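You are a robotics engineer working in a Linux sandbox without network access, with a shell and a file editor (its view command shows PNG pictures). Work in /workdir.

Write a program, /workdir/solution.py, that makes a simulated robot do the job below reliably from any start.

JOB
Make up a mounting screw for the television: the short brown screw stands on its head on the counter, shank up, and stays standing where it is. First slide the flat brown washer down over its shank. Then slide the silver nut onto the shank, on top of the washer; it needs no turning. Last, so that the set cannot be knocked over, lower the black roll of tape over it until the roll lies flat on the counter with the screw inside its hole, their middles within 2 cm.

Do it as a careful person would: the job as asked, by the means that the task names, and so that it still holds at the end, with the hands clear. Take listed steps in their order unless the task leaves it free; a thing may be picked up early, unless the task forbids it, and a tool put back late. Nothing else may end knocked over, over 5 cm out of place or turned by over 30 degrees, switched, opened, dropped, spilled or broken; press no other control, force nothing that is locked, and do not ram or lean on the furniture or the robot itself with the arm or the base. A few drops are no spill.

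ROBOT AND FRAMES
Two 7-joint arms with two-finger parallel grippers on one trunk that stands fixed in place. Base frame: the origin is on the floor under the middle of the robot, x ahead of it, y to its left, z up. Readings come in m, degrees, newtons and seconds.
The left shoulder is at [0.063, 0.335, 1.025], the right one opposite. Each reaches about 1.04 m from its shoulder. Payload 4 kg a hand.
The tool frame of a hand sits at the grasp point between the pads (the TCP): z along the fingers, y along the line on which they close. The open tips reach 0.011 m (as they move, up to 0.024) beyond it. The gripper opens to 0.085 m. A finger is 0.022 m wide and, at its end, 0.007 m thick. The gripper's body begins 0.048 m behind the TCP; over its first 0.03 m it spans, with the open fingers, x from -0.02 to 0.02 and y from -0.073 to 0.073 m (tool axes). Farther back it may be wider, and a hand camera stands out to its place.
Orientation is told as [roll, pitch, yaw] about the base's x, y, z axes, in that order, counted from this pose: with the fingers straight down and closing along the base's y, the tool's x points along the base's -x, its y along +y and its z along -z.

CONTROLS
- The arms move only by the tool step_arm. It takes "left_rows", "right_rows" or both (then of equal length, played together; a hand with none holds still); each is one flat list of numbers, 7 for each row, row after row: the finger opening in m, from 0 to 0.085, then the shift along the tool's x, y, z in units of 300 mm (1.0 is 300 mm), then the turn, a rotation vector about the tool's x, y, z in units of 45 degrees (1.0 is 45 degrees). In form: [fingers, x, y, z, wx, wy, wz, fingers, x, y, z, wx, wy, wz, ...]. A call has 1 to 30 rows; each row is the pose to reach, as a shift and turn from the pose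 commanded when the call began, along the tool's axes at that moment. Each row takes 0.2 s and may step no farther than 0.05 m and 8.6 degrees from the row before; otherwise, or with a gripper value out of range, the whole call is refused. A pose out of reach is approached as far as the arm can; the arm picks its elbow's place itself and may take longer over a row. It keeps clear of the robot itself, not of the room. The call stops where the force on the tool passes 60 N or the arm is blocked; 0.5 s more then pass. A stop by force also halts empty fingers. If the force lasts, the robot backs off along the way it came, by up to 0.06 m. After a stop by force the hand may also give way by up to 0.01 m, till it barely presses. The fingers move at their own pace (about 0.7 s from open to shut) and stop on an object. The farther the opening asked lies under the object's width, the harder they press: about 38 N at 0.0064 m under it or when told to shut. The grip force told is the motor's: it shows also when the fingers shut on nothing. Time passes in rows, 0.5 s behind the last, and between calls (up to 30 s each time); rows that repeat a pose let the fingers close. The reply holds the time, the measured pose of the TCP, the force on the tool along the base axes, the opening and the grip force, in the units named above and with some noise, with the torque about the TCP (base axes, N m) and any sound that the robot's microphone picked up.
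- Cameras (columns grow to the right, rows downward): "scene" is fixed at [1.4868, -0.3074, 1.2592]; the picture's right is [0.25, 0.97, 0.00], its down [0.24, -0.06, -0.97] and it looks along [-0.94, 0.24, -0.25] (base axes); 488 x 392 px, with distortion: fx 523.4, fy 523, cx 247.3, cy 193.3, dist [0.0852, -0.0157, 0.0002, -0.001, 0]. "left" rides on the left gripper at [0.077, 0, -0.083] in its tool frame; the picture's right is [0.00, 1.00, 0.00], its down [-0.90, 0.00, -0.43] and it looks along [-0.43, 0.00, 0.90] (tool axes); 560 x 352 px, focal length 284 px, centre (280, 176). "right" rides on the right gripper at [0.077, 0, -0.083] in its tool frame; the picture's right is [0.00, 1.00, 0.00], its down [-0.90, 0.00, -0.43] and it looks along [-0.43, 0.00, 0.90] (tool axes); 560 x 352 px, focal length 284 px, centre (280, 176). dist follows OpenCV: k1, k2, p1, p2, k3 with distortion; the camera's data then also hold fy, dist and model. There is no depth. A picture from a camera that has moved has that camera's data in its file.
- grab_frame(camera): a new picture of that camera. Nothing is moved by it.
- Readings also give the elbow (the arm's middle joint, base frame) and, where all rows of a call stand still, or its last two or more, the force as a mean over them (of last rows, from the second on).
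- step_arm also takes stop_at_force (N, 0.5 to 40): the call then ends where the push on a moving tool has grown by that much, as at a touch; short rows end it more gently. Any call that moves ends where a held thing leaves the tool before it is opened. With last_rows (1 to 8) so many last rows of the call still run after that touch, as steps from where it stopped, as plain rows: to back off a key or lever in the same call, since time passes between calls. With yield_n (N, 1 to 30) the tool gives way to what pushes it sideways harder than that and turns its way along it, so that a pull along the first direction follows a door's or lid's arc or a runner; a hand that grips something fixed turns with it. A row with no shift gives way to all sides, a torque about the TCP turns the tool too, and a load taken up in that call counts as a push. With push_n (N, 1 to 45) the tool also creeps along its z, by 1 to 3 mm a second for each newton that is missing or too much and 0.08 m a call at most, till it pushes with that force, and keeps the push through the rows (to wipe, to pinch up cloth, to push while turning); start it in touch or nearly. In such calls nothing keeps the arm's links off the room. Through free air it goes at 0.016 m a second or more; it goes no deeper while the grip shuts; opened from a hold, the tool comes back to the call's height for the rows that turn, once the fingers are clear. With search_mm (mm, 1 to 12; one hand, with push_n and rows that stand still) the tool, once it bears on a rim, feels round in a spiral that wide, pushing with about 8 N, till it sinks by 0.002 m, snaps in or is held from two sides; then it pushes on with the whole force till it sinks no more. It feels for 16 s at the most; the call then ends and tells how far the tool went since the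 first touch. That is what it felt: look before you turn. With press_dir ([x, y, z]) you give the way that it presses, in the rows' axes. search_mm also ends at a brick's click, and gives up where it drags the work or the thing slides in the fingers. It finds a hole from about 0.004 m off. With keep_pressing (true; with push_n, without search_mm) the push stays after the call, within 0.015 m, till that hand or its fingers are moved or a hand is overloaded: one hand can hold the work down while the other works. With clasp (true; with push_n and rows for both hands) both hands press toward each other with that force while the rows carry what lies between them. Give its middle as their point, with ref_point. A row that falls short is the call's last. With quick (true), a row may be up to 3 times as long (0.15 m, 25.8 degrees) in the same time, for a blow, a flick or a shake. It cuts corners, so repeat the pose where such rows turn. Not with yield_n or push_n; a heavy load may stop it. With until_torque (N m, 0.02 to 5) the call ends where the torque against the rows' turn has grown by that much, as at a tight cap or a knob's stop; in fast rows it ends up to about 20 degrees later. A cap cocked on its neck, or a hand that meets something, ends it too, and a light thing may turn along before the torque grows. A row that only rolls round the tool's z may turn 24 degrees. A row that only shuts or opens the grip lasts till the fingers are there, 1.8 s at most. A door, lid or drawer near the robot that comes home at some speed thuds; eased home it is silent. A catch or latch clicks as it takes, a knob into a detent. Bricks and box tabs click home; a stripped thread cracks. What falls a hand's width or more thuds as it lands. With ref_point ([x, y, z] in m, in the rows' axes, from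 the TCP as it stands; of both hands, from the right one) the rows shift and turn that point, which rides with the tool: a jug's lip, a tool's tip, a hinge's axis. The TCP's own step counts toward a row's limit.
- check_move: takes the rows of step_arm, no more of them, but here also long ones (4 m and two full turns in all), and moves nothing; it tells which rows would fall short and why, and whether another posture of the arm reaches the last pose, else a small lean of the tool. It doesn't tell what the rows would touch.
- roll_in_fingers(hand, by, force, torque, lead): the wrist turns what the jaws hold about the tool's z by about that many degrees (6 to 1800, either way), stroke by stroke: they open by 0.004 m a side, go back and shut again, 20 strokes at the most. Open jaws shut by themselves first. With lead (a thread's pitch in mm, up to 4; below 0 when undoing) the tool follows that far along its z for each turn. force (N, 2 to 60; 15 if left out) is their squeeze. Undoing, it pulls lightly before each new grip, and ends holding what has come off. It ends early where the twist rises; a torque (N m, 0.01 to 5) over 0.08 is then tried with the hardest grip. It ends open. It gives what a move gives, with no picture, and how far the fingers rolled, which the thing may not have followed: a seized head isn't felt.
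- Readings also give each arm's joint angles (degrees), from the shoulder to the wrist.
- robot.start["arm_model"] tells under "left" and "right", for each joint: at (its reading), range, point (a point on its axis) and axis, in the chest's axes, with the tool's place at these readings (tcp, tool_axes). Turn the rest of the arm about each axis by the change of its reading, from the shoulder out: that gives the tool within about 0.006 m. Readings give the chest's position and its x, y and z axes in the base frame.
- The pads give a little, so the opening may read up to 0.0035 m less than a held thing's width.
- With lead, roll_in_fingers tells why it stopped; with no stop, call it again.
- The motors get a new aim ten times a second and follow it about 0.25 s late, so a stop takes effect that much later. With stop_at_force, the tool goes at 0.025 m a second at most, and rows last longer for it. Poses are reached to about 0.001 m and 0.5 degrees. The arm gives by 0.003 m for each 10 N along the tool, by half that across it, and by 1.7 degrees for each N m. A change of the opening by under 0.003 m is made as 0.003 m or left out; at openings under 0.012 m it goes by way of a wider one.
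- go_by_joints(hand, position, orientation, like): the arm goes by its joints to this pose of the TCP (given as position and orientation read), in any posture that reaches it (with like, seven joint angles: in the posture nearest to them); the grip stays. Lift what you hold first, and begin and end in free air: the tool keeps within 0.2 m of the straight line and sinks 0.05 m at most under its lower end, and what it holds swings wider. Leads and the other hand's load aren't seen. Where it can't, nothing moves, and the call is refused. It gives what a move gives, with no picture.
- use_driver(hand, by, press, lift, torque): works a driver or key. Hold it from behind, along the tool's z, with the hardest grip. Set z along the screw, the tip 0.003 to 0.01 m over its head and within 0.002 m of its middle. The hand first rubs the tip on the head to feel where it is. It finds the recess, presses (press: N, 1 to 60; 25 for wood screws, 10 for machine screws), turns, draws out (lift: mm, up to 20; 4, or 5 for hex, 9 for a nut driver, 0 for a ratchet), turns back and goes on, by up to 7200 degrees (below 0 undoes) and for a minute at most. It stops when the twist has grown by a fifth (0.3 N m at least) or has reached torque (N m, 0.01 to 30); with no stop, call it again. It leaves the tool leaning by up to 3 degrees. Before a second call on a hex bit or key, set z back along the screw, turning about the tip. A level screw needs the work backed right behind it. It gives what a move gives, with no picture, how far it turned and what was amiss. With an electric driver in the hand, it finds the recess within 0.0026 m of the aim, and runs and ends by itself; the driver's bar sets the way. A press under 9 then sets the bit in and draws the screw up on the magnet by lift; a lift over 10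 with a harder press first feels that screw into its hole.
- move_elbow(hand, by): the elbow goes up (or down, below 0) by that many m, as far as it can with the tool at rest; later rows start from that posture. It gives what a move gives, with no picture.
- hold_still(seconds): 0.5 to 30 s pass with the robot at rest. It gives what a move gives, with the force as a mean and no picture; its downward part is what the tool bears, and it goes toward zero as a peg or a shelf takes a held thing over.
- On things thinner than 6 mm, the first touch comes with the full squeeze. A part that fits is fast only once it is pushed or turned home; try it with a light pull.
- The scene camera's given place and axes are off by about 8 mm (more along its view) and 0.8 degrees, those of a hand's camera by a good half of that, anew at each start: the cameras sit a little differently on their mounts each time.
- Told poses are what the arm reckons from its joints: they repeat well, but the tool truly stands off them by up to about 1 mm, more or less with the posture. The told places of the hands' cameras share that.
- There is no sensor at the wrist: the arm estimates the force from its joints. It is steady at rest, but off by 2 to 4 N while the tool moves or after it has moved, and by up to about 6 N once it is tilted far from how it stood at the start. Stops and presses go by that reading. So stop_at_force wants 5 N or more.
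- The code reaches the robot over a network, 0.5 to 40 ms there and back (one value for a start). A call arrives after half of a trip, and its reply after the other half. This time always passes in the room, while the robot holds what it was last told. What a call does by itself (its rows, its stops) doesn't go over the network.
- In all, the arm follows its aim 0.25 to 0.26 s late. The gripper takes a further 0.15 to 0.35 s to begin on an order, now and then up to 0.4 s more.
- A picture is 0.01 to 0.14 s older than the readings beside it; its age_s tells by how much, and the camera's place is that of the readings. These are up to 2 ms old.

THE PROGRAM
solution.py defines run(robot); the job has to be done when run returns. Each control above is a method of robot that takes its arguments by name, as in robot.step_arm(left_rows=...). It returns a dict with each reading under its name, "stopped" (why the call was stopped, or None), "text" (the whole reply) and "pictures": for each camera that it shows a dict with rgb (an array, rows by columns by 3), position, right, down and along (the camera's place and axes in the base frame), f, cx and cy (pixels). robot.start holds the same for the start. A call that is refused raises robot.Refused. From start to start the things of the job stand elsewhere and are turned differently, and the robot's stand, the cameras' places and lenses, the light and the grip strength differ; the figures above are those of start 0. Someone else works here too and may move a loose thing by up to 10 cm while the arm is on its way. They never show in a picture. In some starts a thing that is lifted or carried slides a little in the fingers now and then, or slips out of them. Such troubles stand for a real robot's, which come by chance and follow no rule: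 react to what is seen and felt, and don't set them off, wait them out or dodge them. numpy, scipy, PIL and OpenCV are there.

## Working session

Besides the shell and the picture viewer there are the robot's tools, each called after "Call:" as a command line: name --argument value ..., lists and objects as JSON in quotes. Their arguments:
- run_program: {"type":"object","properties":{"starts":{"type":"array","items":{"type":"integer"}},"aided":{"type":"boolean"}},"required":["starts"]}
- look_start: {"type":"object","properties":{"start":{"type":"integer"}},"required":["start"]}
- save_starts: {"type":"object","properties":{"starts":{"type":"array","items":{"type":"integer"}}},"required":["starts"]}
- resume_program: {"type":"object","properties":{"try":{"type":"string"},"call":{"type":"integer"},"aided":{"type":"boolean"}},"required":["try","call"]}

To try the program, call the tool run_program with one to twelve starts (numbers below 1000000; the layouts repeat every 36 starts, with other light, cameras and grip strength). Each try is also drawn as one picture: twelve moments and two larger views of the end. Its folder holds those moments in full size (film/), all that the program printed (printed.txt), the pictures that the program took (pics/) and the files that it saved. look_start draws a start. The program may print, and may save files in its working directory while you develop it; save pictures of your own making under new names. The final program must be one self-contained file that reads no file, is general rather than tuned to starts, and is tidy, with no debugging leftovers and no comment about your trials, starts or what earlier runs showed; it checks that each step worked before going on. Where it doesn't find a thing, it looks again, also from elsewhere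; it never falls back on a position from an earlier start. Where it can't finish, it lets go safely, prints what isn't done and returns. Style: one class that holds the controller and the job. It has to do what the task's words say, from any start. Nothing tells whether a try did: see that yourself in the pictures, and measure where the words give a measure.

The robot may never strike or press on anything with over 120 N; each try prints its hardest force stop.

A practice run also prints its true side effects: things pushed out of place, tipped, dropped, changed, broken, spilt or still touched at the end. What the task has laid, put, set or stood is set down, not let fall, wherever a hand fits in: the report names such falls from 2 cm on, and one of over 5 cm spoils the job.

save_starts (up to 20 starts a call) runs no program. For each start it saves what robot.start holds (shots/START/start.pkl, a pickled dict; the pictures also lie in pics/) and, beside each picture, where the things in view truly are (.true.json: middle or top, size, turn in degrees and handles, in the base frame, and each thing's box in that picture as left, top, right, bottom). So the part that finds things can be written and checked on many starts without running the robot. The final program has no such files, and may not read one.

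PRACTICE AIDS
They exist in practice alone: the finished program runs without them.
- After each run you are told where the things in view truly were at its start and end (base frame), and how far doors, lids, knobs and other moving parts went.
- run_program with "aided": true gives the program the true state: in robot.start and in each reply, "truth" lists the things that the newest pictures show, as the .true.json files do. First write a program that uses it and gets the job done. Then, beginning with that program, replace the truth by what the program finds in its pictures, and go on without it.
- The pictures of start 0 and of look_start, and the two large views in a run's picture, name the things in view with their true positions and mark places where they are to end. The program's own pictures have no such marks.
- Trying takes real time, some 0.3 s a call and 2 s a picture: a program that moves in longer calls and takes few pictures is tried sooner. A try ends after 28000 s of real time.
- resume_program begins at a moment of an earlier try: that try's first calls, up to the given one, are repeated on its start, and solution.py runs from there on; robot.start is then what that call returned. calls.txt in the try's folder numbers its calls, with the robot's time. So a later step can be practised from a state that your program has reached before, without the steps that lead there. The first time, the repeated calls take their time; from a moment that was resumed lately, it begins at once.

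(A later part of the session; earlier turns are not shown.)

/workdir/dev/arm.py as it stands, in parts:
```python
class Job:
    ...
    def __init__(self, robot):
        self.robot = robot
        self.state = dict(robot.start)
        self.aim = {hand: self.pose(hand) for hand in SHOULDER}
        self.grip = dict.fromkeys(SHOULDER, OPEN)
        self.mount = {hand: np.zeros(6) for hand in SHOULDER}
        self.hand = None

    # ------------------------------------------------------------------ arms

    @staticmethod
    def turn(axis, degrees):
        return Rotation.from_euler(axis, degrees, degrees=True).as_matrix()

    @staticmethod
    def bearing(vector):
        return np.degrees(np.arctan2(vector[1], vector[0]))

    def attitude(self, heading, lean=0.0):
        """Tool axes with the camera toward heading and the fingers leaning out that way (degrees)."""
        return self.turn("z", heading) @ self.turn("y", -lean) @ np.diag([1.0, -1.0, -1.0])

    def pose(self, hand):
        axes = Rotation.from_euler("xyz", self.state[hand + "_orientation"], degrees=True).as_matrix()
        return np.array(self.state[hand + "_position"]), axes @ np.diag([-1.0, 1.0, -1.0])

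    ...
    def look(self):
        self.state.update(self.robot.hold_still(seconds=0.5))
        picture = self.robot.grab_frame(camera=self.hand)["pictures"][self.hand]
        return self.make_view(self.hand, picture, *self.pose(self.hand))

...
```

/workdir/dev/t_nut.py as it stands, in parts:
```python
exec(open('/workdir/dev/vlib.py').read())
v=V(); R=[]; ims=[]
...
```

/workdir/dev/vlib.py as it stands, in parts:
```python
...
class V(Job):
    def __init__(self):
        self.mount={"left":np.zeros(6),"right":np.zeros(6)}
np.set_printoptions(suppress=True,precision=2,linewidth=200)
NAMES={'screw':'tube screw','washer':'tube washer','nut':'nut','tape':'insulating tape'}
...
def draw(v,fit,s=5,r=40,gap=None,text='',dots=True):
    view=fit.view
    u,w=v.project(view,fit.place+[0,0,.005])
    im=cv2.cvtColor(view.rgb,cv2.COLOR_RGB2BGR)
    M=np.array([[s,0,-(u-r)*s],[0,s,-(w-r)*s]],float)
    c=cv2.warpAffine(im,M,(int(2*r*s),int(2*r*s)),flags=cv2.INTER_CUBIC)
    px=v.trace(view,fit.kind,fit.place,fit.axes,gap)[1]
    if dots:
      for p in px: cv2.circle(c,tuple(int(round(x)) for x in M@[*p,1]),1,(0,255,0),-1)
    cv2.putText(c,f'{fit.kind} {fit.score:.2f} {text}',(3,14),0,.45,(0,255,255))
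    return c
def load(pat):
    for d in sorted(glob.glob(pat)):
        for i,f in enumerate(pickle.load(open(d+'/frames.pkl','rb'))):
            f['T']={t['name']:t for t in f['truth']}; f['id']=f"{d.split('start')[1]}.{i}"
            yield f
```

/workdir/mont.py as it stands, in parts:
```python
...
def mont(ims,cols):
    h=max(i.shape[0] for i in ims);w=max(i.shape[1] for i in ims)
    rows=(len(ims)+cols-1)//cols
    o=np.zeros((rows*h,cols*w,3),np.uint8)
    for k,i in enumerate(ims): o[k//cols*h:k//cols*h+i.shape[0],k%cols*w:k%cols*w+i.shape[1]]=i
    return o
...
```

View /workdir/view/a.png

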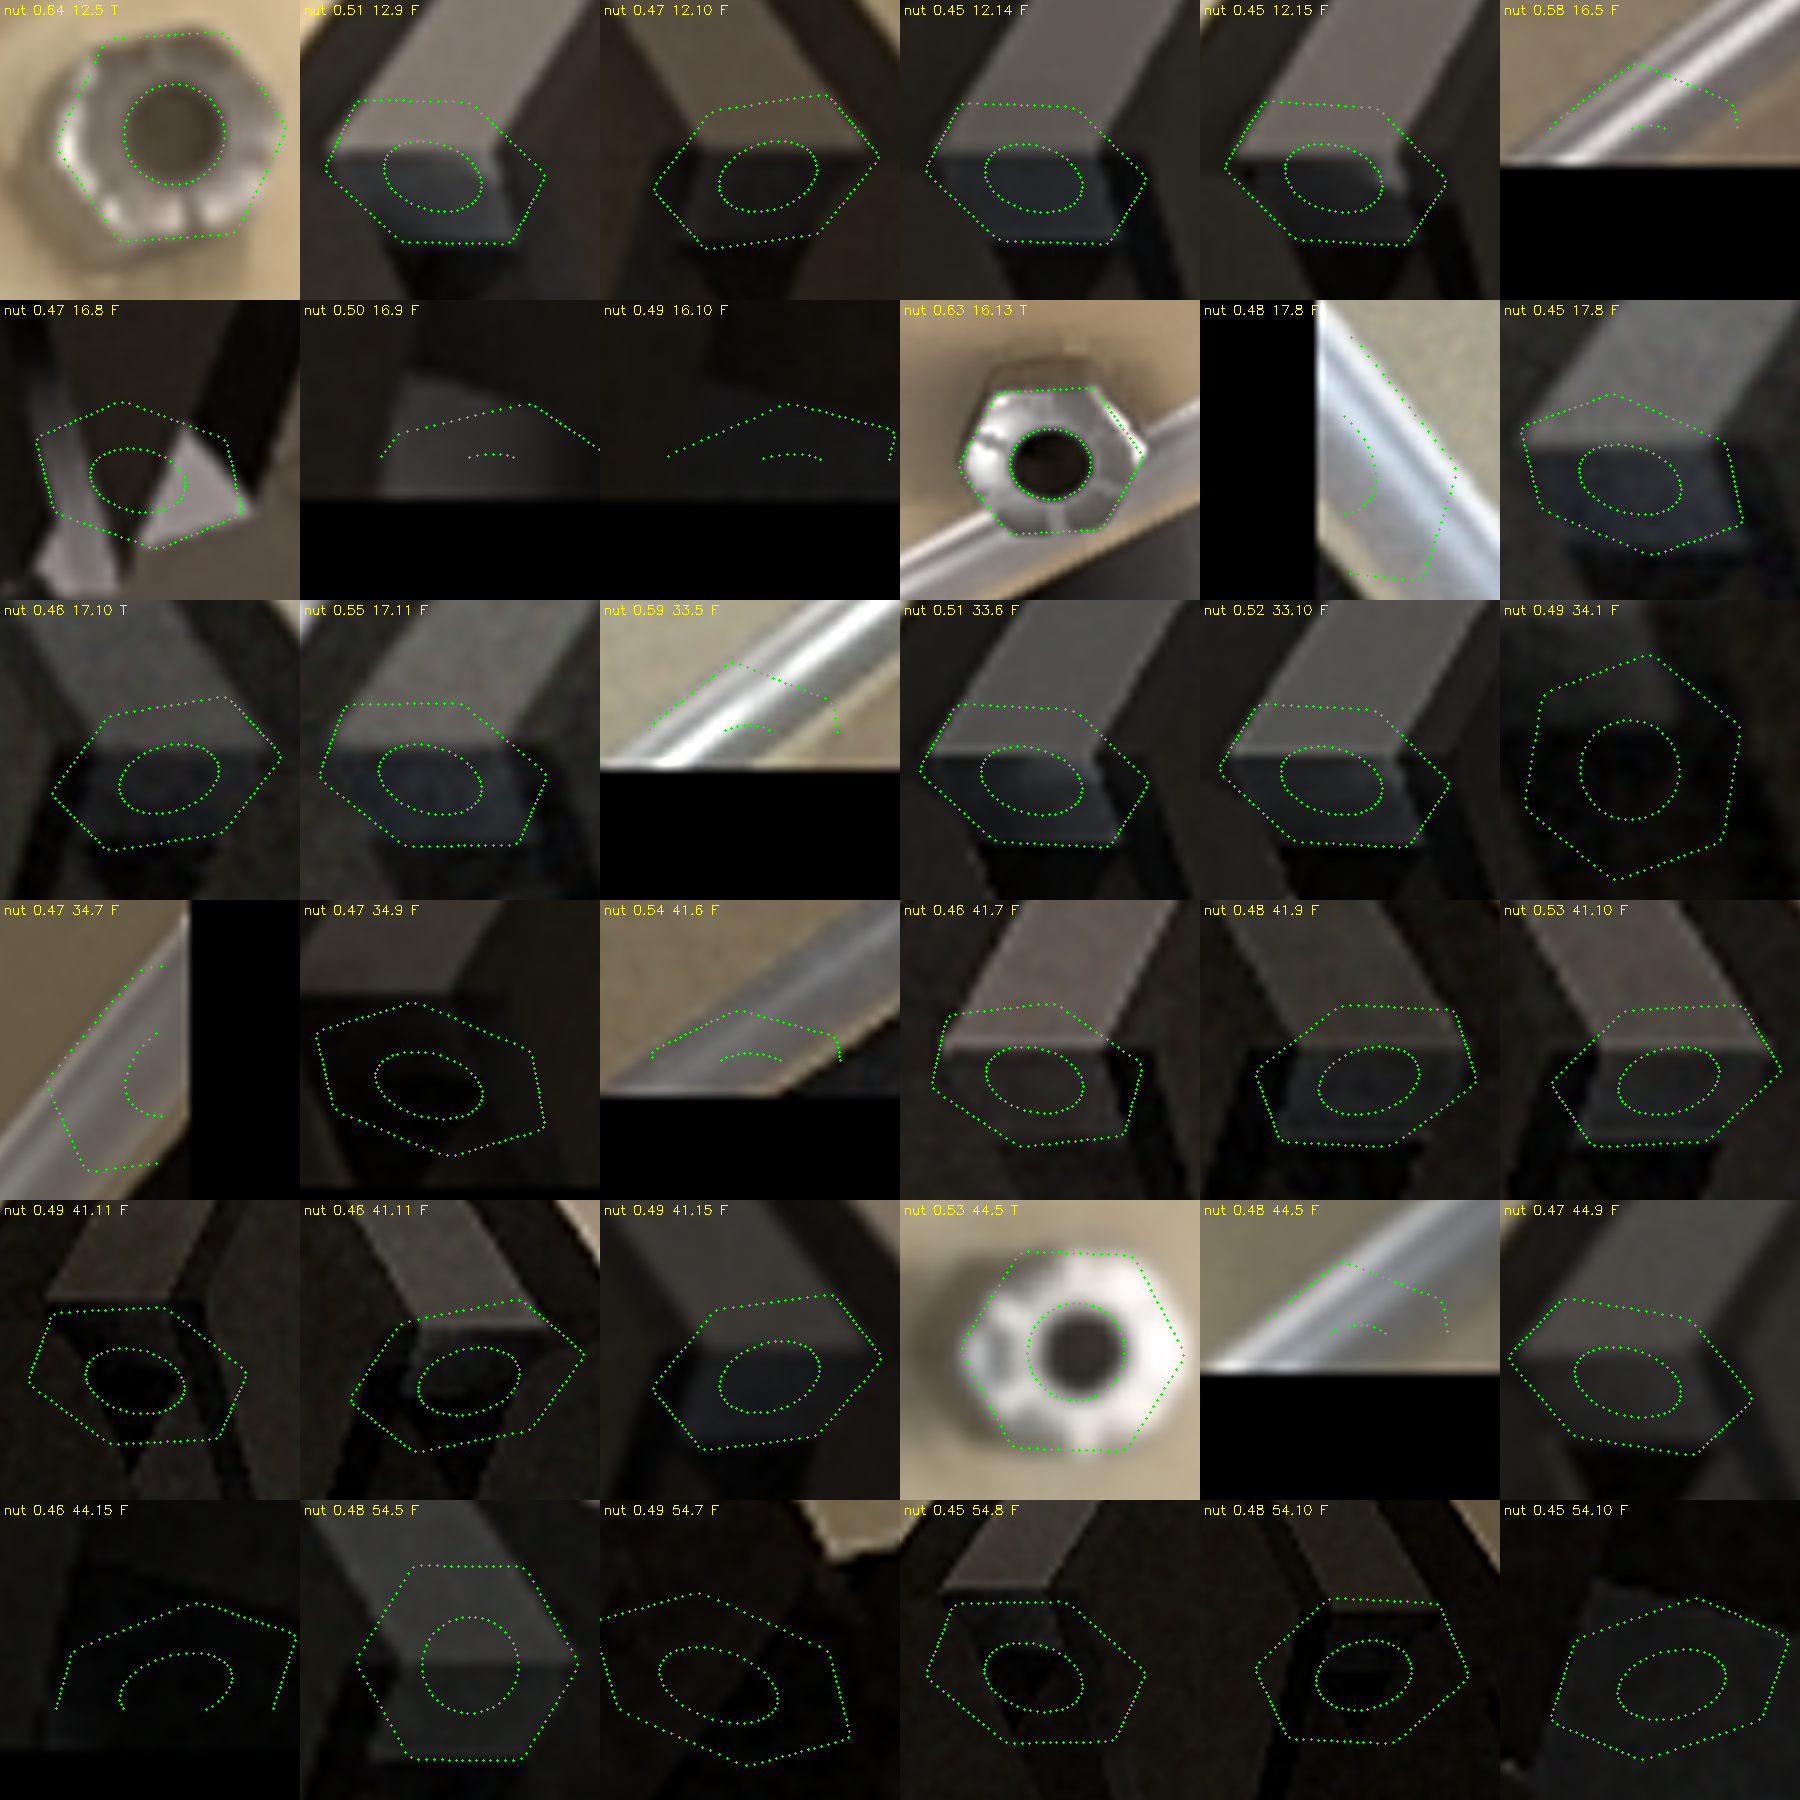

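```bash
cd /workdir && cp dev/vision.py dev/vision_old.py && cat > dev/vision.py <<'E'

    # ------------------------------------------------------------------ pictures

    def make_view(self, hand, picture, place, axes, gap):
        """Bundle a hand camera's picture with the pose and the opening that the tool had for it."""
        image = cv2.GaussianBlur(picture["rgb"].astype(np.float32), (0, 0), 0.6)
        red, blue = image[::4, ::4, 0], image[::4, ::4, 2]
        bright = red >= np.median(red)
        return SimpleNamespace(
            hand=hand, image=image, place=place, axes=axes, gap=gap, f=picture["f"],
            centre=np.array([picture["cx"], picture["cy"]]) - 0.5,
            tint=float(np.median(blue[bright] / (red[bright] + 1))))

    def camera(self, view, mount=None):
        """Place and axes of the camera; mount is its shift (m) and turn (rad) on the hand."""
        mount = self.mount[view.hand] if mount is None else mount
        return (view.place + view.axes @ (MOUNT_PLACE + mount[:3]),
                view.axes @ MOUNT_AXES @ Rotation.from_rotvec(mount[3:]).as_matrix())

    def project(self, view, points):
        eye, axes = self.camera(view)
        local = (points - eye) @ axes
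        return local[..., :2] / np.maximum(local[..., 2:], 1e-3) * view.f + view.centre

    def in_sight(self, view, points):
        """Which points lie within the picture and not behind a finger."""
        pixels = self.project(view, points)
        seen = ((pixels > 3) & (pixels < np.array(view.image.shape[1::-1]) - 4)).all(-1)
        eye = MOUNT_PLACE + self.mount[view.hand][:3]
        rays = (points - view.place) @ view.axes - eye
        for side in (FINGER_SIDE, 0.0, -FINGER_SIDE):
            share = np.minimum((eye[0] - side) / np.maximum(-rays[..., :1], 1e-6), 1)
            x, y, z = np.moveaxis(eye + share * rays, -1, 0)
            beyond = np.abs(y) - view.gap / 2
            seen &= (x > FINGER_SIDE + MM) | (z > self.tip(view.gap) + 2 * MM) | (beyond < -MM) | (beyond > 0.03)
        return seen

    @staticmethod
    def sample(image, pixels):
        flat = pixels.reshape(-1, pixels.shape[-2], 2).astype(np.float32)
        colours = cv2.remap(image, flat, None, cv2.INTER_LINEAR, borderMode=cv2.BORDER_REPLICATE)
        return colours.reshape(pixels.shape[:-1] + (3,))

    @staticmethod
    def model(kind, eye, tint):
        """The edges that a part shows to an eye, in mm from the middle of its underside.

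        Each is (points, which of them show, the colour change on crossing outward).
        """
        angle = np.arange(90) * 2 * np.pi / 90
        bearing = np.arctan2(eye[1], eye[0])
        facing, aside = np.cos(angle - bearing), np.abs(np.sin(angle - bearing))
        everywhere = np.ones(angle.size, bool)
        blue, light = np.array([0.0, 0.0, 1.5]), np.full(3, 0.4)
        grey = np.array([-tint, 0.0, 1.0]) * 3.0

        def ring(radius, near, far):
            wall_shows = facing * np.hypot(eye[0], eye[1]) > radius
            return np.c_[radius * np.cos(angle), radius * np.sin(angle), np.where(wall_shows, near, far)]

        def not_behind(radius, half_width):
            return (facing > 0) | (radius * aside > half_width)

        def shank():
            side = np.array([-np.sin(bearing), np.cos(bearing), 0.0]) * 2.5
            rise = np.linspace(8.0, 20.5, 14)[:, None] * UP
            for points in (rise[::-1] - side, rise + side):
                behind = points + (points - eye) * ((points[:, 2] - 5.33) / (eye[2] - points[:, 2]))[:, None]
                yield points, np.hypot(behind[:, 0], behind[:, 1]) > 11.5, blue

        rim = 13.16 + 0.305 * np.cos(10 * angle)
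        if kind == "washer":
            return [(ring(rim, 0.4, 1.8), everywhere, blue), (ring(2.8, 2.5, 0.5)[::3], (aside < 0.8)[::3], -blue)]
        if kind == "stack":
            return [(ring(rim, 0.4, 1.8) + UP * PARTS["washer"].seat / MM, not_behind(rim, 8.0), blue)]
        if kind == "screw":
            head = 10.46 + 0.23 * np.cos(10 * angle)
            return [(ring(head, 3.76, 5.33), not_behind(head, 4.0), blue), *shank()]
        if kind == "nut":
            flats = np.minimum(8.3 / np.cos(angle % (np.pi / 3) - np.pi / 6), 9.4)
            return [(ring(flats, 7.6, 7.6), everywhere, -grey), (ring(4.1, 8.0, 8.0), everywhere, light)]
        return [(ring(31.0, 0.5, 19.0), everywhere, light), (ring(20.45, 19.0, 19.0), everywhere, -light)]

    def trace(self, view, kind, place, axes):
        """The model's edge points in sight, with their pixels, normals and colour changes; None if few are."""
        eye = axes.T @ (self.camera(view)[0] - place) / MM
        rows = []
        for points, shown, change in self.model(kind, eye, view.tint):
            pixels = self.project(view, place + points * MM @ axes.T)
            along = np.gradient(pixels, axis=0)
            normals = np.c_[-along[:, 1], along[:, 0]] / (np.hypot(*along.T)[:, None] + 1e-9)
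            rows.append(np.c_[points * MM, pixels, normals, np.tile(change, (len(points), 1))][shown])
        rows = np.vstack(rows)
        seen = self.in_sight(view, place + rows[:, :3] @ axes.T)
        return np.split(rows[seen], [3, 5, 7], axis=1) if seen.mean() > 0.55 else None

    def contrast(self, view, pixels, normals, change):
        """The colour step across the normals, and the same measured against the brightness there."""
        outer = self.sample(view.image, pixels + 0.75 * normals)
        inner = self.sample(view.image, pixels - 0.75 * normals)
        step = ((outer - inner) * change).sum(-1)
        return step, step / ((outer + inner).mean(-1) / 2 + 20)

    def merit(self, view, pixels, normals, change):
        return np.tanh(self.contrast(view, pixels, normals, change)[1] / 0.25).mean(-1)

    def find_edges(self, view, pixels, normals, change, reach):
        """For each model point, how far along its normal the picture's edge lies, and how strong it is."""
        offsets = np.arange(-reach - 0.5, reach + 0.51, 0.25)
        step, strength = self.contrast(view, pixels + offsets[:, None, None] * normals, normals, change)
        columns = np.arange(len(pixels))
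        best = np.argmax((strength * (1 - 0.3 * (offsets[:, None] / reach) ** 2))[1:-1], axis=0) + 1
        for _ in range(3):
            climb = np.argmax([step[best + k, columns] for k in (-1, 0, 1)], axis=0) - 1
            best = np.clip(best + climb, 1, len(offsets) - 2)
        low, top, high = (step[best + k, columns] for k in (-1, 0, 1))
        between = np.clip((high - low) / (2 * np.maximum(2 * top - low - high, 1e-6)), -1, 1)
        return offsets[best] + 0.25 * between, strength[best, columns]

    def search(self, view, kind, place, axes, window, depth):
        """The best place for a model on a grid within window, and within depth up or down."""
        edges = self.trace(view, kind, place, axes)
        if not edges:
            return place
        pixels, normals, change = (column[::2] for column in edges[1:])
        eye = self.camera(view)[0]
        scale = view.f / np.linalg.norm(place - eye)
        stride = min(1.2 * MM, 1.2 / scale)
        steps = np.arange(-(window // stride), window // stride + 1) * stride
        places = place + np.stack(np.meshgrid(steps, steps, 0.0), -1).reshape(-1, 3)
        zoom_step = 1.5 / (RADIUS[kind] * scale)
        count = round(depth / (eye[2] - place[2]) / zoom_step)
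        zooms = 1 + np.arange(-count, count + 1) * zoom_step
        middles, outline = self.project(view, places)[:, None], pixels - self.project(view, place)
        merits = np.array([self.merit(view, middles + outline * zoom, normals, change) for zoom in zooms])
        zoom, spot = np.unravel_index(np.argmax(merits), merits.shape)
        return eye + (places[spot] - eye) / zooms[zoom]

    def fit(self, view, kind, place, axes=np.eye(3), window=4 * MM, depth=0.0, tilt=0.0):
        """Fit a part's model to a picture, starting within window of place.

        It may also rise or sink by about depth (m) and tip by about tilt (rad).
        The score is the share of its edges that were found.
        """
        result = SimpleNamespace(kind=kind, view=view, place=place, axes=axes, score=0.0)
        place = self.search(view, kind, place, axes, window, depth)
        scale = view.f / np.linalg.norm(place - self.camera(view)[0])
        freedom = np.array([1.0, 1.0, depth, tilt, tilt, 1.0, BLEED])
        total = np.zeros(7)
        for stage, reach in enumerate((3.0, 2.0, 1.5, 1.25, 1.0, 2.0)):
            if stage == 1 and LOBES[kind] > 1:
                turns = [axes @ self.turn("z", 360 / LOBES[kind] * k / 8) for k in range(8)]
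                traces = [self.trace(view, kind, place, turned) for turned in turns]
                axes = turns[np.argmax([self.merit(view, *edges[1:]) if edges else -1 for edges in traces])]
            edges = self.trace(view, kind, place, axes)
            if not edges:
                return result
            points, pixels, normals, change = edges
            darker = -np.sign(change.sum(1))
            offset, strength = self.find_edges(
                view, pixels + (darker * total[6] * BLEED)[:, None] * normals, normals, change, reach)
            hits = np.clip(strength / 0.06 - 0.5, 0, 1) * (np.abs(offset) < 0.5 + 0.2 * MM * scale)
            found = SimpleNamespace(kind=kind, view=view, place=place, axes=axes, score=float(hits.mean()))
            arms = points @ axes.T
            motions = [np.broadcast_to(a, arms.shape) for a in np.eye(3)] + [np.cross(a, arms) for a in np.eye(3)]
            slopes = [((self.project(view, place + arms + 1e-5 * m) - pixels) * normals).sum(1) / 1e-5 for m in motions]
            slopes = np.array(slopes + [darker]).T * freedom
            step = np.zeros(7)
            for _ in range(4):
                weight = np.clip(strength / 0.2, 0, 1) / (1 + ((offset - slopes @ step) / (0.3 * reach)) ** 2) ** 2
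                weighted = slopes.T * weight
                step = np.linalg.solve(weighted @ slopes + np.eye(7), weighted @ offset - total)
            total += step
            place = place + (step * freedom)[:3]
            axes = Rotation.from_rotvec((step * freedom)[3:6]).as_matrix() @ axes
        return found

    def candidates(self, view, kind):
        """Places on the counter where the picture shows a spot of the part's colour and size."""
        eye, axes = self.camera(view)
        extent = min(1.4 * (eye[2] - COUNTER), 0.45)
        middle = eye + axes[:, 2] * (COUNTER - eye[2]) / axes[2, 2]
        steps = np.arange(-extent, extent, RADIUS[kind] / 10)
        level = COUNTER + {"screw": 5, "stack": 7, "washer": 1, "nut": 8, "tape": 15}[kind] * MM
        grid = np.stack(np.broadcast_arrays(middle[0] + steps[:, None], middle[1] + steps, level), -1)
        top = self.sample(view.image, self.project(view, grid))
        ground = cv2.medianBlur(np.clip(top, 0, 255).astype(np.uint8), 55).astype(np.float32)
        red, _, blue = np.moveaxis(np.log((top + 8) / (ground + 8)), -1, 0)
        distance = np.hypot(*np.mgrid[-17:18, -17:18])

        def mean(image, inner, outer):
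            band = (distance >= inner) & (distance < outer)
            return cv2.filter2D(image, -1, band / band.sum())

        if kind == "nut":
            look = np.clip((blue - red) / 0.2, -1, 1)
        elif kind == "tape":
            look = np.clip(-red / 0.7, 0, 1) - np.clip((red - blue) / 0.3, 0, 1)
        else:
            look = np.minimum(np.clip(-blue / 0.6, 0, 1), np.clip((red - blue) / 0.15, 0, 1))
        response = mean(look, {"tape": 6.5, "stack": 6.5}.get(kind, 3), 9.5) - mean(np.abs(look), 12, 17)
        if kind == "nut":
            response = response / 2 + np.minimum(mean(blue, 5.5, 8.5) - mean(blue, 0, 3.5), 1) / 2
        response *= self.in_sight(view, grid)
        response *= ((grid[..., :2] > WORK_AREA[0]) & (grid[..., :2] < WORK_AREA[1])).all(-1)
        peaks = np.argwhere((response == cv2.dilate(response, np.ones((15, 15)))) & (response > 0.12))
        return [np.r_[grid[i, j, :2], COUNTER] for i, j in sorted(peaks, key=lambda p: -response[tuple(p)])[:5]]

    def fit_on_counter(self, view, kind, place, window):
        """Fit a part that lies on the counter; a fit that puts it far above or below loses its score."""
        depth = 2 * MM if view.hand in self.calibrated else 20 * MM
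        found = self.fit(view, kind, place, window=window, depth=depth)
        found.score *= np.exp(-((found.place[2] - COUNTER) / (depth + 0.06 * (view.place[2] - COUNTER) + 4 * MM)) ** 4)
        found.place = np.r_[found.place[:2], COUNTER]
        return found

    def detect(self, view, kind):
        """Fits of the part at the picture's candidates, the best first."""
        fits = [self.fit_on_counter(view, kind, place, 0.3 * RADIUS[kind]) for place in self.candidates(view, kind)]
        return sorted(fits, key=lambda found: -found.score)
E
cat > dev/head.py <<'E'
"""Slide a washer and a nut onto a standing screw, then lay a roll of tape round it."""
from types import SimpleNamespace

import cv2
import numpy as np
from scipy.optimize import least_squares
from scipy.spatial.transform import Rotation

MM = 0.001
UP = np.array([0.0, 0.0, 1.0])

# The robot.
SHOULDER = {"left": np.array([0.063, 0.335, 1.025]), "right": np.array([0.063, -0.335, 1.025])}
SPAN = (0.28, 0.715)  # usable distance from the shoulder to the wrist
WRIST = 0.309  # from the wrist to the TCP
OPEN = 0.085
FINGER_SIDE = 11 * MM
TOUCH = 5  # N
PARK = np.array([0.27, 0.42, 1.18])
MOUNT_PLACE = np.array([0.077, 0.0, -0.0825])
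MOUNT_AXES = np.array([[0.0, 1.0, 0.0], [-0.9028, 0.0, -0.43], [-0.43, 0.0, 0.9028]]).T
BLEED = 0.1  # px; how much an edge in a picture tends to creep toward its dark side

# The work.
COUNTER = 0.9
WORK_AREA = np.array([[0.28, -0.5], [1.03, 0.5]])
WORK_HEIGHT = 62 * MM  # of the TCP over the counter, where the fingers clear all that lies there
SHANK_TOP = 21.7 * MM
RADIUS = {"screw": 10.5 * MM, "washer": 13.2 * MM, "stack": 13.2 * MM, "nut": 9.0 * MM, "tape": 31.0 * MM}
LOBES = {"screw": 10, "washer": 10, "stack": 10, "nut": 6, "tape": 1}
# width: across the grip; spare: extra opening round it; clearance: of the finger tips over the counter;
# seat: height of its underside at the end; play: between its hole and what goes through that.
PARTS = {
    "washer": SimpleNamespace(width=26.0 * MM, spare=8 * MM, clearance=0.4 * MM, seat=5.3 * MM, play=0.4 * MM),
    "nut": SimpleNamespace(width=16.6 * MM, spare=11 * MM, clearance=1.6 * MM, seat=8.3 * MM, play=1.3 * MM),
    "tape": SimpleNamespace(width=61.0 * MM, spare=20 * MM, clearance=3.0 * MM, seat=0.0, play=3.0 * MM),
}
E
python3 - <<'E'
s=open('/workdir/dev/arm.py').read()
s=s.replace('''        self.hand = None
''','''        self.calibrated = set()
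        self.hand = None
''')
s=s.replace('''    def attitude(self''','''    @staticmethod
    def tip(opening):
        """How far the finger tips reach beyond the TCP; they swing on links."""
        return np.sqrt(0.057 ** 2 - (opening / 2 - 6 * MM) ** 2) - 32.8 * MM

    def attitude(self''')
s=s.replace("*self.pose(self.hand))","*self.pose(self.hand), self.state[self.hand + \"_width\"])")
open('/workdir/dev/arm.py','w').write(s)
s=open('/workdir/dev/vlib.py').read()
s=s.replace('''        self.mount={"left":np.zeros(6),"right":np.zeros(6)}''','''        self.mount={"left":np.zeros(6),"right":np.zeros(6)}; self.calibrated=set()
    def view(self,f):
        w=self.make_view(f['hand'],f,f['p'],f['R'],f['width']); w.rgb=f['rgb']; return w''')
s=s.replace("    px=v.trace(view,fit.kind,fit.place,fit.axes,gap)[1]\n","    t=v.trace(view,fit.kind,fit.place,fit.axes); px=t[1] if t else []\n")
open('/workdir/dev/vlib.py','w').write(s)
E
cat > dev/t_set.py <<'E'
exec(open('/workdir/dev/vlib.py').read())
from multiprocessing import Pool
v=V()
def one(f):
    view=v.view(f); over=f['tag']=='over'; out=[]
    for k,n in NAMES.items():
        if not over and f['tag']!=k: continue
        c=np.array(f['T'][n]['centre']) if n in f['T'] else np.array([5,5,.9]); u,w=v.project(view,c)
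        m=15 if k!='tape' else 35
        vis=m<u<560-m and m<w<352-m and not (w>215 and abs(u-280)>(85 if k!='tape' else 65))
        fits=v.detect(view,k)
        good=[x for x in fits if np.linalg.norm(x.place[:2]-c[:2])<.022]
        bad=[(round(float(x.score),2),x.place[:2].round(2).tolist(),f['id']) for x in fits if np.linalg.norm(x.place[:2]-c[:2])>=.022]
        yaw=(np.degrees(np.arctan2(good[0].axes[1,0],good[0].axes[0,0]))-f['T'][n]['yaw']+180/LOBES[k])%(360/LOBES[k])-180/LOBES[k] if good else 99
        out.append(((k,int(over)),(vis,good[0].score if good else 0,max(bad,default=(0,0)),f['id'],yaw,np.linalg.norm(good[0].place[:2]-c[:2]) if good else 0)))
    return out
st={(k,o):[] for k in NAMES for o in (0,1)}; t0=time.time()
with Pool(2) as P:
    for o in P.map(one,list(load('runs/009_*'))):
        for k,r in o: st[k].append(r)
print(time.time()-t0)
for k,r in st.items():
    print(k,'true',np.sort([x[1] for x in r if x[0]])[:12],'maxerr',max(x[5] for x in r)); print('  false',sorted([x[2] for x in r],key=lambda x:-x[0])[:6])
    print('  low',[(x[3],round(x[1],2)) for x in r if x[0] and x[1]<.7])
    if k[1]==0 and k[0] in('nut','washer'): print('  yaw',np.round([x[4] for x in r]))
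E
python3 dev/t_set.py
```

```text
43.562448263168335
('screw', 0) true [0.43 0.53 0.82 0.84 0.89 0.9  0.94 0.95 0.95 0.97 0.97 0.97] maxerr 0.010179993044409537
  false [(0.89, [0.5, -0.03], '71.6'), (0.86, [0.49, -0.02], '71.8'), (0.76, [0.52, -0.12], '16.7'), (0.76, [0.5, -0.04], '71.7'), (0.74, [0.68, 0.25], '12.8'), (0.66, [0.67, 0.22], '12.7')]
  low [('16.6', np.float64(0.53)), ('16.8', np.float64(0.43))]
('screw', 1) true [0.02 0.08 0.11 0.18 0.21 0.42 0.43 0.77 0.84 0.87 0.89 0.89] maxerr 0.01629372758727978
  false [(0.73, [0.53, -0.1], '16.0'), (0.71, [0.49, -0.03], '71.0'), (0.7, [0.57, -0.1], '17.0'), (0.62, [0.63, 0.01], '54.2'), (0.62, [0.55, 0.16], '60.4'), (0.59, [0.57, 0.31], '44.4')]
  low [('12.4', np.float64(0.11)), ('16.0', np.float64(0.02)), ('17.0', np.float64(0.21)), ('33.2', np.float64(0.43)), ('34.3', np.float64(0.18)), ('54.0', np.float64(0.08)), ('57.3', np.float64(0.42))]
('washer', 0) true [0.85 0.86 0.87 0.88 0.9  0.92 0.93 0.94 0.94 0.95 0.96 0.96] maxerr 0.011409282962688927
  false [(0.34, [0.49, -0.24], '17.9'), (0.33, [0.37, 0.12], '60.11'), (0.32, [0.37, 0.14], '60.9'), (0.29, [0.65, 0.12], '12.11'), (0.29, [0.43, -0.23], '16.10'), (0.25, [0.32, 0.02], '33.11')]
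  low []
  yaw [-18.  18.  17.  17. -18.  18. -18.  17.  18. -18. -17. -18.  18.  18.  17. -18. -17.  17. -17. -17. -17. -18. -17. -17.  17.  18.  17.  18.  18. -15.  18.  18. -18. -18.  18.  18.]
('washer', 1) true [0.79 0.89 0.9  0.91 0.92 0.92 0.92 0.92 0.93 0.93 0.95 0.95] maxerr 0.01337958994710586
  false [(0.46, [0.29, 0.17], '71.3'), (0.45, [0.79, 0.21], '33.4'), (0.44, [0.79, 0.2], '54.4'), (0.43, [0.3, -0.17], '54.5'), (0.43, [0.93, 0.01], '6.1'), (0.41, [0.35, 0.17], '57.3')]
  low []
('nut', 0) true [0.5  0.64 0.71 0.73 0.73 0.74 0.76 0.78 0.78 0.8  0.81 0.82] maxerr 0.011240058873214146
  false [(0.32, [0.4, -0.38], '41.12'), (0.32, [0.39, -0.42], '60.12'), (0.32, [0.63, 0.01], '71.14'), (0.31, [0.32, -0.34], '6.13'), (0.31, [0.53, 0.0], '71.13'), (0.3, [0.43, -0.25], '17.12')]
  low [('57.12', np.float64(0.5)), ('57.13', np.float64(0.64))]
  yaw [  3.  10.  -2.   1.  -3.   9.   0.   2.  -1. -18. -12.  -1.  16. -19.  -1.  -0. -19.   3.   2.   1.  -2.   6.  16.   3.  30. -25.   4.  -2. -30.   2.  -1. -24.  -4.   1.   5.  -1.]
('nut', 1) true [0.62 0.69 0.69 0.73 0.75 0.75 0.76 0.78 0.81 0.81 0.82 0.82] maxerr 0.01687100299831475
  false [(0.6, [0.67, 0.0], '57.1'), (0.47, [0.37, 0.16], '33.3'), (0.47, [0.74, 0.29], '54.4'), (0.46, [0.74, 0.3], '33.4'), (0.44, [0.36, 0.16], '16.3'), (0.44, [0.68, 0.3], '41.4')]
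  low [('12.5', np.float64(0.69)), ('44.5', np.float64(0.69)), ('71.5', np.float64(0.62))]
('tape', 0) true [0.92 0.93 0.94 0.94 0.94 0.95 0.95 0.95 0.95 0.96 0.96 0.96] maxerr 0.009303745732367818
  false [(0.18, [0.92, -0.01], '34.16'), (0.17, [0.89, -0.0], '16.16'), (0.17, [0.95, 0.01], '34.15'), (0.14, [0.89, -0.0], '6.15'), (0.14, [0.95, 0.13], '6.16'), (0.13, [0.93, -0.0], '34.17')]
  low []
('tape', 1) true [0.93 0.93 0.95 0.95 0.96 0.97 0.97 0.97 0.98 0.98 0.98 0.99] maxerr 0.02195760090649941
  false [(0.24, [0.29, 0.19], '71.3'), (0.23, [0.35, 0.03], '16.5'), (0.23, [0.79, 0.06], '33.4'), (0.23, [0.89, -0.01], '6.1'), (0.23, [0.82, 0.23], '71.4'), (0.21, [0.4, 0.02], '17.5')]
  low []
```

```bash
cd /workdir && cat > dev/t_show.py <<'E'
exec(open('/workdir/dev/vlib.py').read())
v=V(); ims=[]
want=dict(a.split(':') for a in sys.argv[2:])
for f in load(sys.argv[1]):
    if f['id'] not in want: continue
    k=want[f['id']]; view=v.view(f); c=np.r_[f['T'][NAMES[k]]['centre'][:2],.9]
    x=v.fit(view,k,c,window=.012,depth=.02); sc=284/np.linalg.norm(v.camera(view)[0]-x.place)/1000; r=RADIUS[k]*1800*sc
    ims+=[cv2.resize(draw(v,x,150/r,r,text=f"{f['id']} dz {x.place[2]*1000-900:.0f}",dots=d),(300,300)) for d in (1,0)]
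cv2.imwrite('view/a.png',mont(ims,6))
E
python3 dev/t_show.py 'runs/009_*' 16.6:screw 16.8:screw 12.4:screw 16.0:screw 17.0:screw 34.3:screw 54.0:screw 57.3:screw 57.12:nut 57.13:nut 34.12:nut 34.13:nut 33.13:nut 54.14:nut 6.13:nut
```

```text
(no output)
```

View /workdir/view/a.png

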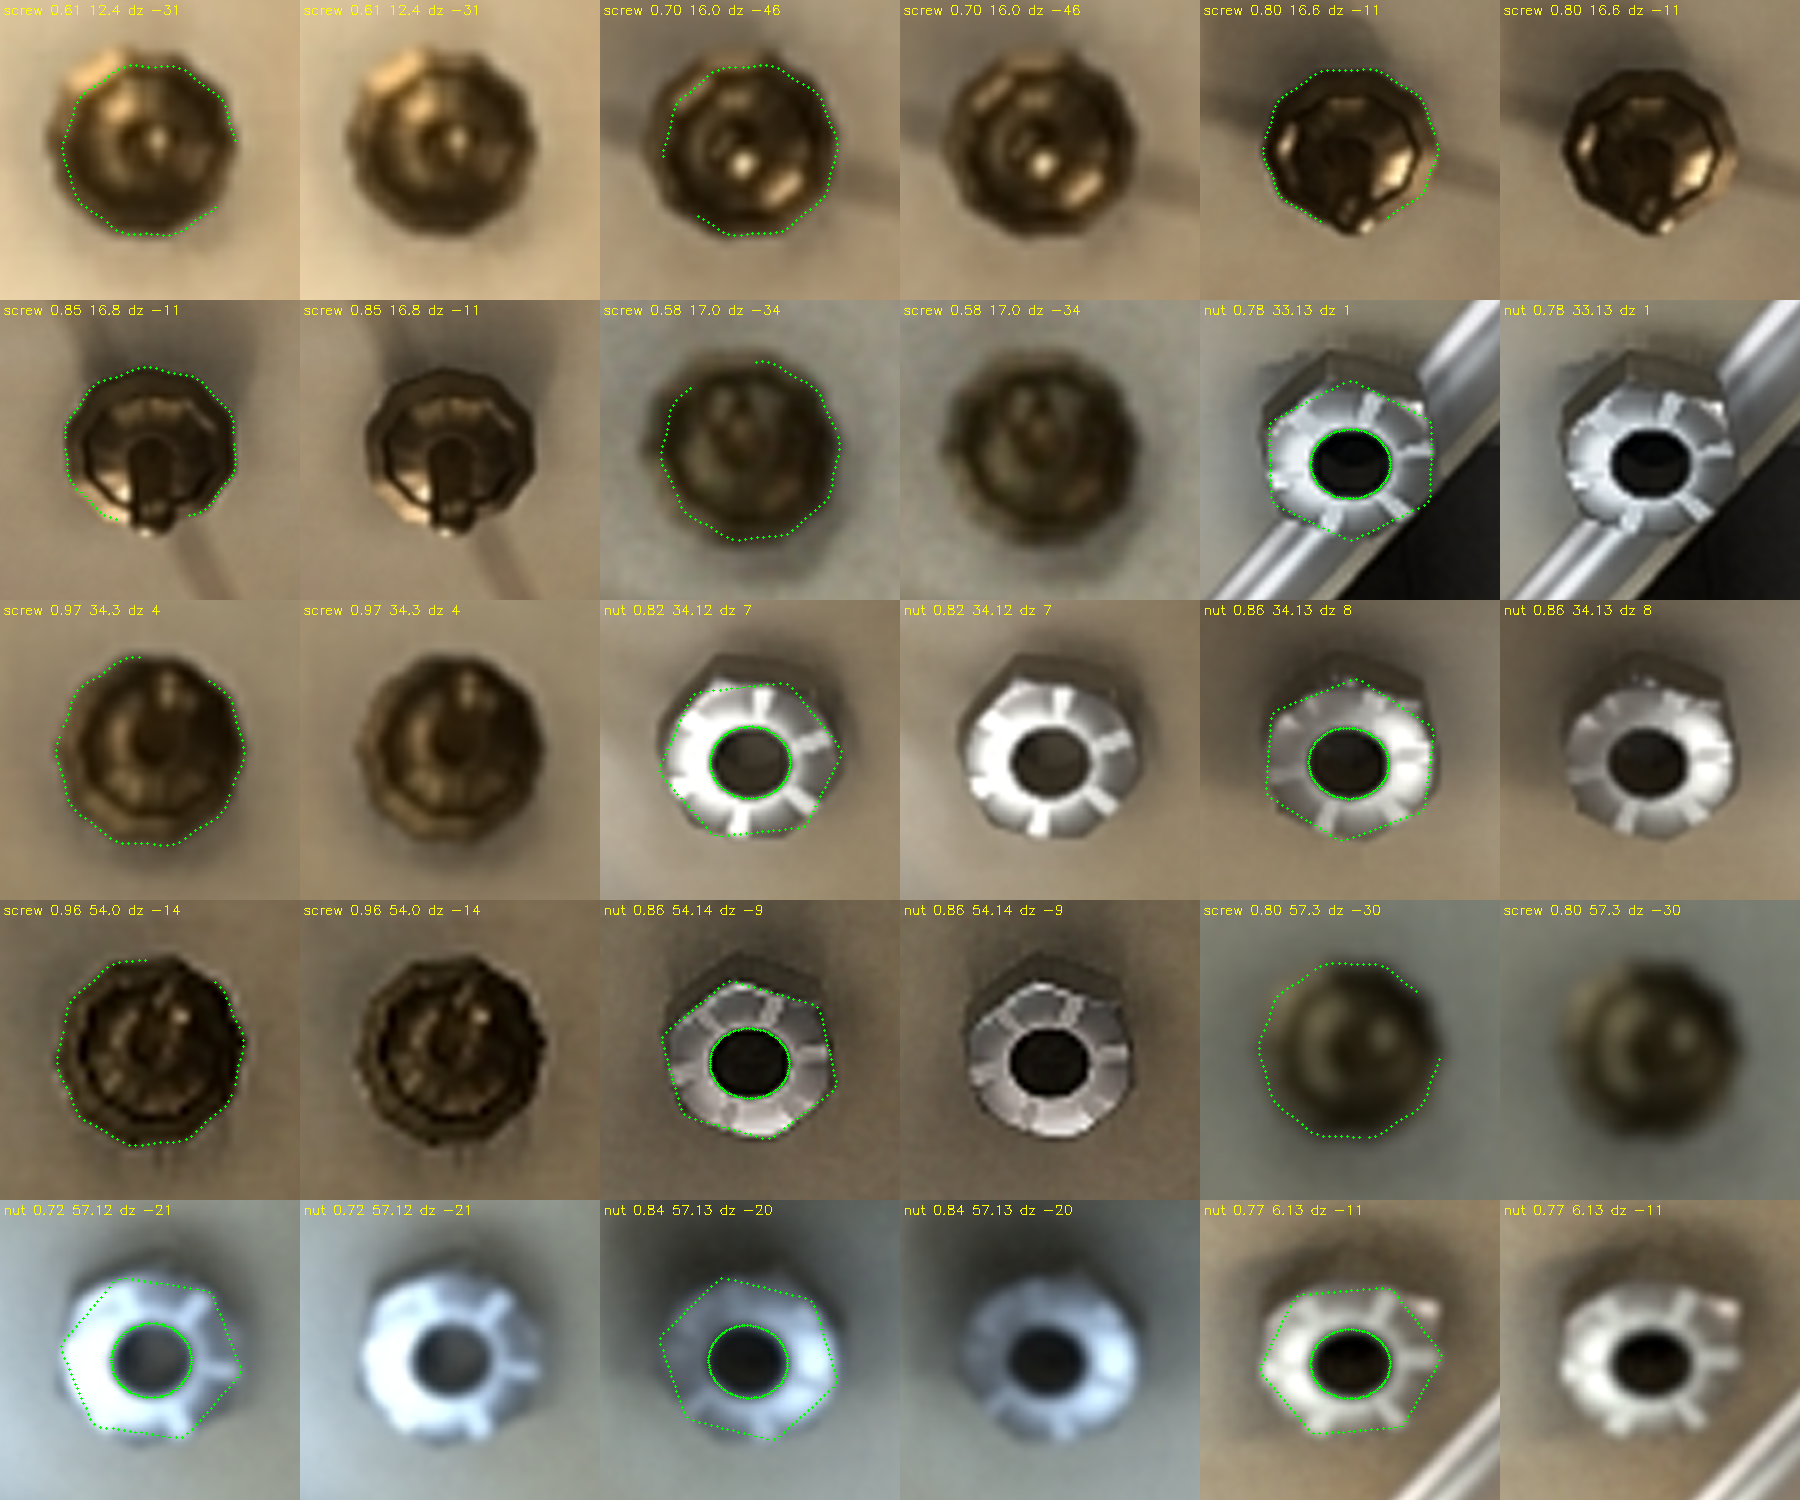

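```bash
cd /workdir && cat > dev/t_yaw.py <<'E'
exec(open('/workdir/dev/vlib.py').read())
v=V(); R=[]
for f in load('runs/009_*'):
    if f['tag']!='nut': continue
    view=v.view(f); c=np.r_[f['T']['nut']['centre'][:2],.9]; y0=f['T']['nut']['yaw']
    x=v.fit(view,'nut',c,window=.012,depth=.02)
    a=np.arange(120)*2*np.pi/120
    def ringv(r,z): return v.sample(view.image,v.project(view,x.place+np.c_[r*np.cos(a),r*np.sin(a),np.full(120,z)]*MM)).mean(-1)
    g=np.log(np.array([ringv(r,7.9) for r in (5.5,6.2,6.9,7.4)])+20).mean(0)
    hp=g-(np.roll(g,4)+np.roll(g,-4))/2
    w=lambda y:(y-y0+30)%60-30
    ph=lambda s:w(np.degrees(np.angle((s*np.exp(6j*a)).sum()))/6+30)
    eye=v.camera(view)[0]-x.place; b=np.arctan2(eye[1],eye[0]); near=np.cos(a-b)*np.hypot(*eye[:2])>.009
    sc=[];sc2=[]
    for y in np.arange(0,60,3):
        fl=np.minimum(8.3/np.cos((a-np.radians(y))%(np.pi/3)-np.pi/6),9.5)
        px=v.project(view,x.place+np.c_[fl*np.cos(a),fl*np.sin(a),np.where(near,.8,6.9)]*MM); al=np.gradient(px,axis=0); n=np.c_[-al[:,1],al[:,0]]/np.hypot(*al.T)[:,None]
        o,i=v.sample(view.image,px+.75*n),v.sample(view.image,px-.75*n)
        sc.append(np.tanh(np.linalg.norm(o-i,axis=1)/((o+i).mean(1)/2+20)/.2).mean())
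        sc2.append(np.tanh((o-i).mean(1)/((o+i).mean(1)/2+20)/.15).mean())
    R.append((w(np.degrees(np.arctan2(x.axes[1,0],x.axes[0,0]))),ph(hp),ph(np.abs(hp)),ph(np.maximum(hp,0)),w(3*np.argmax(sc)),w(3*np.argmax(sc2))))
R=np.array(R); print(R.T.round()); print(np.abs(R).mean(0))
E
python3 dev/t_yaw.py
```

```text
[[  3.  14.  -2.   1.  -3.   6.   1.   2.  -1. -15. -13.   1.  16. -16.   3.   1. -19.  -1.   1.   1.  -2.   5.  -8.   3.  28. -26.   7.  -3. -30.   5.  -2. -24.  -4.   1.   5.  -2.]
 [-29.  -0.  -1.  27.  -4.  -2. -28.   1. -19. -30.  -0.  -1.  -0.  -0. -28.  29.  -0.  -1.   2. -24.  26. -29.   1.   1.  -0.  -2. -26.  28.  -0.  -1.  29.  -1.  -0.  25.  -0. -29.]
 [ -1.  -0.  -0.   0.  -0.  -0.   0.   1.   1.  -0.  -0.   0.  -0.   2.   1.   0.  -0.   1.  -1.  -2.  -1.   1.   1.   1.  -1.  -5.  -1.   0.  -0.   1.  -2.  -1.  -1.  -0.   0.  -1.]
 [ -3.  -0.  -0.   1.  -1.  -0.  -2.   1.  -5.  -1.  -0.  -0.  -0.   1.   0.   3.  -0.   0.  -1.  -2.   0.   1.   1.   1.  -1.  -4.  -4.  14.  -0.  -0.  -2.  -1.  -1.   0.  -0.  -4.]
 [  1. -11.  -2.  -3.  -3.  -3.   2.   3.  -3.   3.   3.  -3.  -7.  23.  -1.  -1. -22.   2.  -4.   2.   2.   4.  -5.   4. -26.  25.  -2.   1. -26.   4.   2. -28.  -1.  -1.  -1.   2.]
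 [-11.  -2.  -2.  -3.   9.  -3. -16.   0.  -6.   3.   6.  -3.  -1.   2.   2.   5.  -1.   5.   2.  -7.  -4.   1.   1.   1.   7.   4.   1. -17.   1.  -2.  -1.   2.  -1.   5.  -1.  -1.]]
[ 7.53 11.77  0.82  1.61  6.56  3.86]
```

```bash
cd /workdir && python3 - <<'E'
s=open('dev/vision.py').read()
s=s.replace('''        blue, light = np.array([0.0, 0.0, 1.5]), np.full(3, 0.4)
''','''        blue, light = np.array([-ALPHA * tint, 0.0, 1.0]) * 1.5 / (1 - ALPHA), np.full(3, 0.4)
''')
s=s.replace('''            flats = np.minimum(8.3 / np.cos(angle % (np.pi / 3) - np.pi / 6), 9.4)
            return [(ring(flats, 7.6, 7.6), everywhere, -grey), (ring(4.1, 8.0, 8.0), everywhere, light)]''','''            return [(ring(8.3, 7.6, 7.6), everywhere, -grey), (ring(4.1, 8.0, 8.0), everywhere, light)]''')
open('dev/vision.py','w').write(s)
E
echo "ALPHA = 0.0" >> dev/head.py
cat > dev/t_alpha.py <<'E'
exec(open('/workdir/dev/vlib.py').read())
from multiprocessing import Pool
F=[f for f in load('runs/009_*')]
def go(al):
    global ALPHA; ALPHA=al
    v=V(); out={}
    for k in ('screw','washer','nut'):
      for over in (0,1):
        R=[]
        for f in F:
            if f['tag']!=('over' if over else k) or NAMES[k] not in f['T']: continue
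            view=v.view(f); c=np.r_[f['T'][NAMES[k]]['centre'][:2],.9]; u,w=v.project(view,c)
            if not(25<u<535 and 25<w<325 and not (w>205 and abs(u-280)>65)): continue
            x=v.fit(view,k,c,window=.012,depth=.02); R.append((x.score,x.place[2]*1000-900))
        R=np.array(R); out[k,over]=f'score {np.percentile(R[:,0],[0,10,50])} dz {np.percentile(R[:,1],[0,10,50,90,100]).round()}'
    return out
with Pool(2) as P:
    A=(0,.2,.35,.5)
    for a,o in zip(A,P.map(go,A)):
        for k in o: print(a,k,o[k])
E
python3 dev/t_alpha.py | sort -k2,3 -s
```

```text
0 ('nut', 0) score [0.67 0.71 0.86] dz [-12.  -8.  -4.   5.  11.]
0.2 ('nut', 0) score [0.67 0.71 0.86] dz [-12.  -8.  -4.   5.  11.]
0.35 ('nut', 0) score [0.67 0.71 0.86] dz [-12.  -8.  -4.   5.  11.]
0.5 ('nut', 0) score [0.67 0.71 0.86] dz [-12.  -8.  -4.   5.  11.]
0 ('nut', 1) score [0.59 0.62 0.78] dz [-7. -7.  1.  7. 13.]
0.2 ('nut', 1) score [0.59 0.62 0.78] dz [-7. -7.  1.  7. 13.]
0.35 ('nut', 1) score [0.59 0.62 0.78] dz [-7. -7.  1.  7. 13.]
0.5 ('nut', 1) score [0.59 0.62 0.78] dz [-7. -7.  1.  7. 13.]
0 ('screw', 0) score [0.8  0.88 1.  ] dz [-14. -12.  -2.   2.   8.]
0.2 ('screw', 0) score [0.8  0.88 1.  ] dz [-14. -12.  -2.   2.   8.]
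0.35 ('screw', 0) score [0.82 0.9  1.  ] dz [-14. -12.  -2.   2.   8.]
0.5 ('screw', 0) score [0.82 0.92 1.  ] dz [-15. -12.  -2.   2.   8.]
0 ('screw', 1) score [0.58 0.68 0.9 ] dz [-46. -32.  -5.   0.   5.]
0.2 ('screw', 1) score [0.58 0.75 0.91] dz [-46. -30.  -5.  -0.   5.]
0.35 ('screw', 1) score [0.59 0.77 0.94] dz [-34. -29.  -5.  -0.   5.]
0.5 ('screw', 1) score [0.59 0.77 0.95] dz [-34. -29.  -6.  -0.   4.]
0 ('washer', 0) score [0.86 0.94 0.99] dz [-14. -12.  -1.   2.   8.]
0.2 ('washer', 0) score [0.86 0.94 0.99] dz [-14. -12.  -1.   2.   8.]
0.35 ('washer', 0) score [0.86 0.94 1.  ] dz [-14. -12.  -1.   2.   8.]
0.5 ('washer', 0) score [0.86 0.94 1.  ] dz [-14. -12.  -1.   2.   7.]
0 ('washer', 1) score [0.92 0.92 0.95] dz [-12. -11.  -5.   1.   5.]
0.2 ('washer', 1) score [0.92 0.92 0.96] dz [-12. -11.  -5.   1.   5.]
0.35 ('washer', 1) score [0.92 0.92 0.97] dz [-12. -12.  -5.   1.   5.]
0.5 ('washer', 1) score [0.92 0.92 0.97] dz [-12. -12.  -6.   1.   5.]
```

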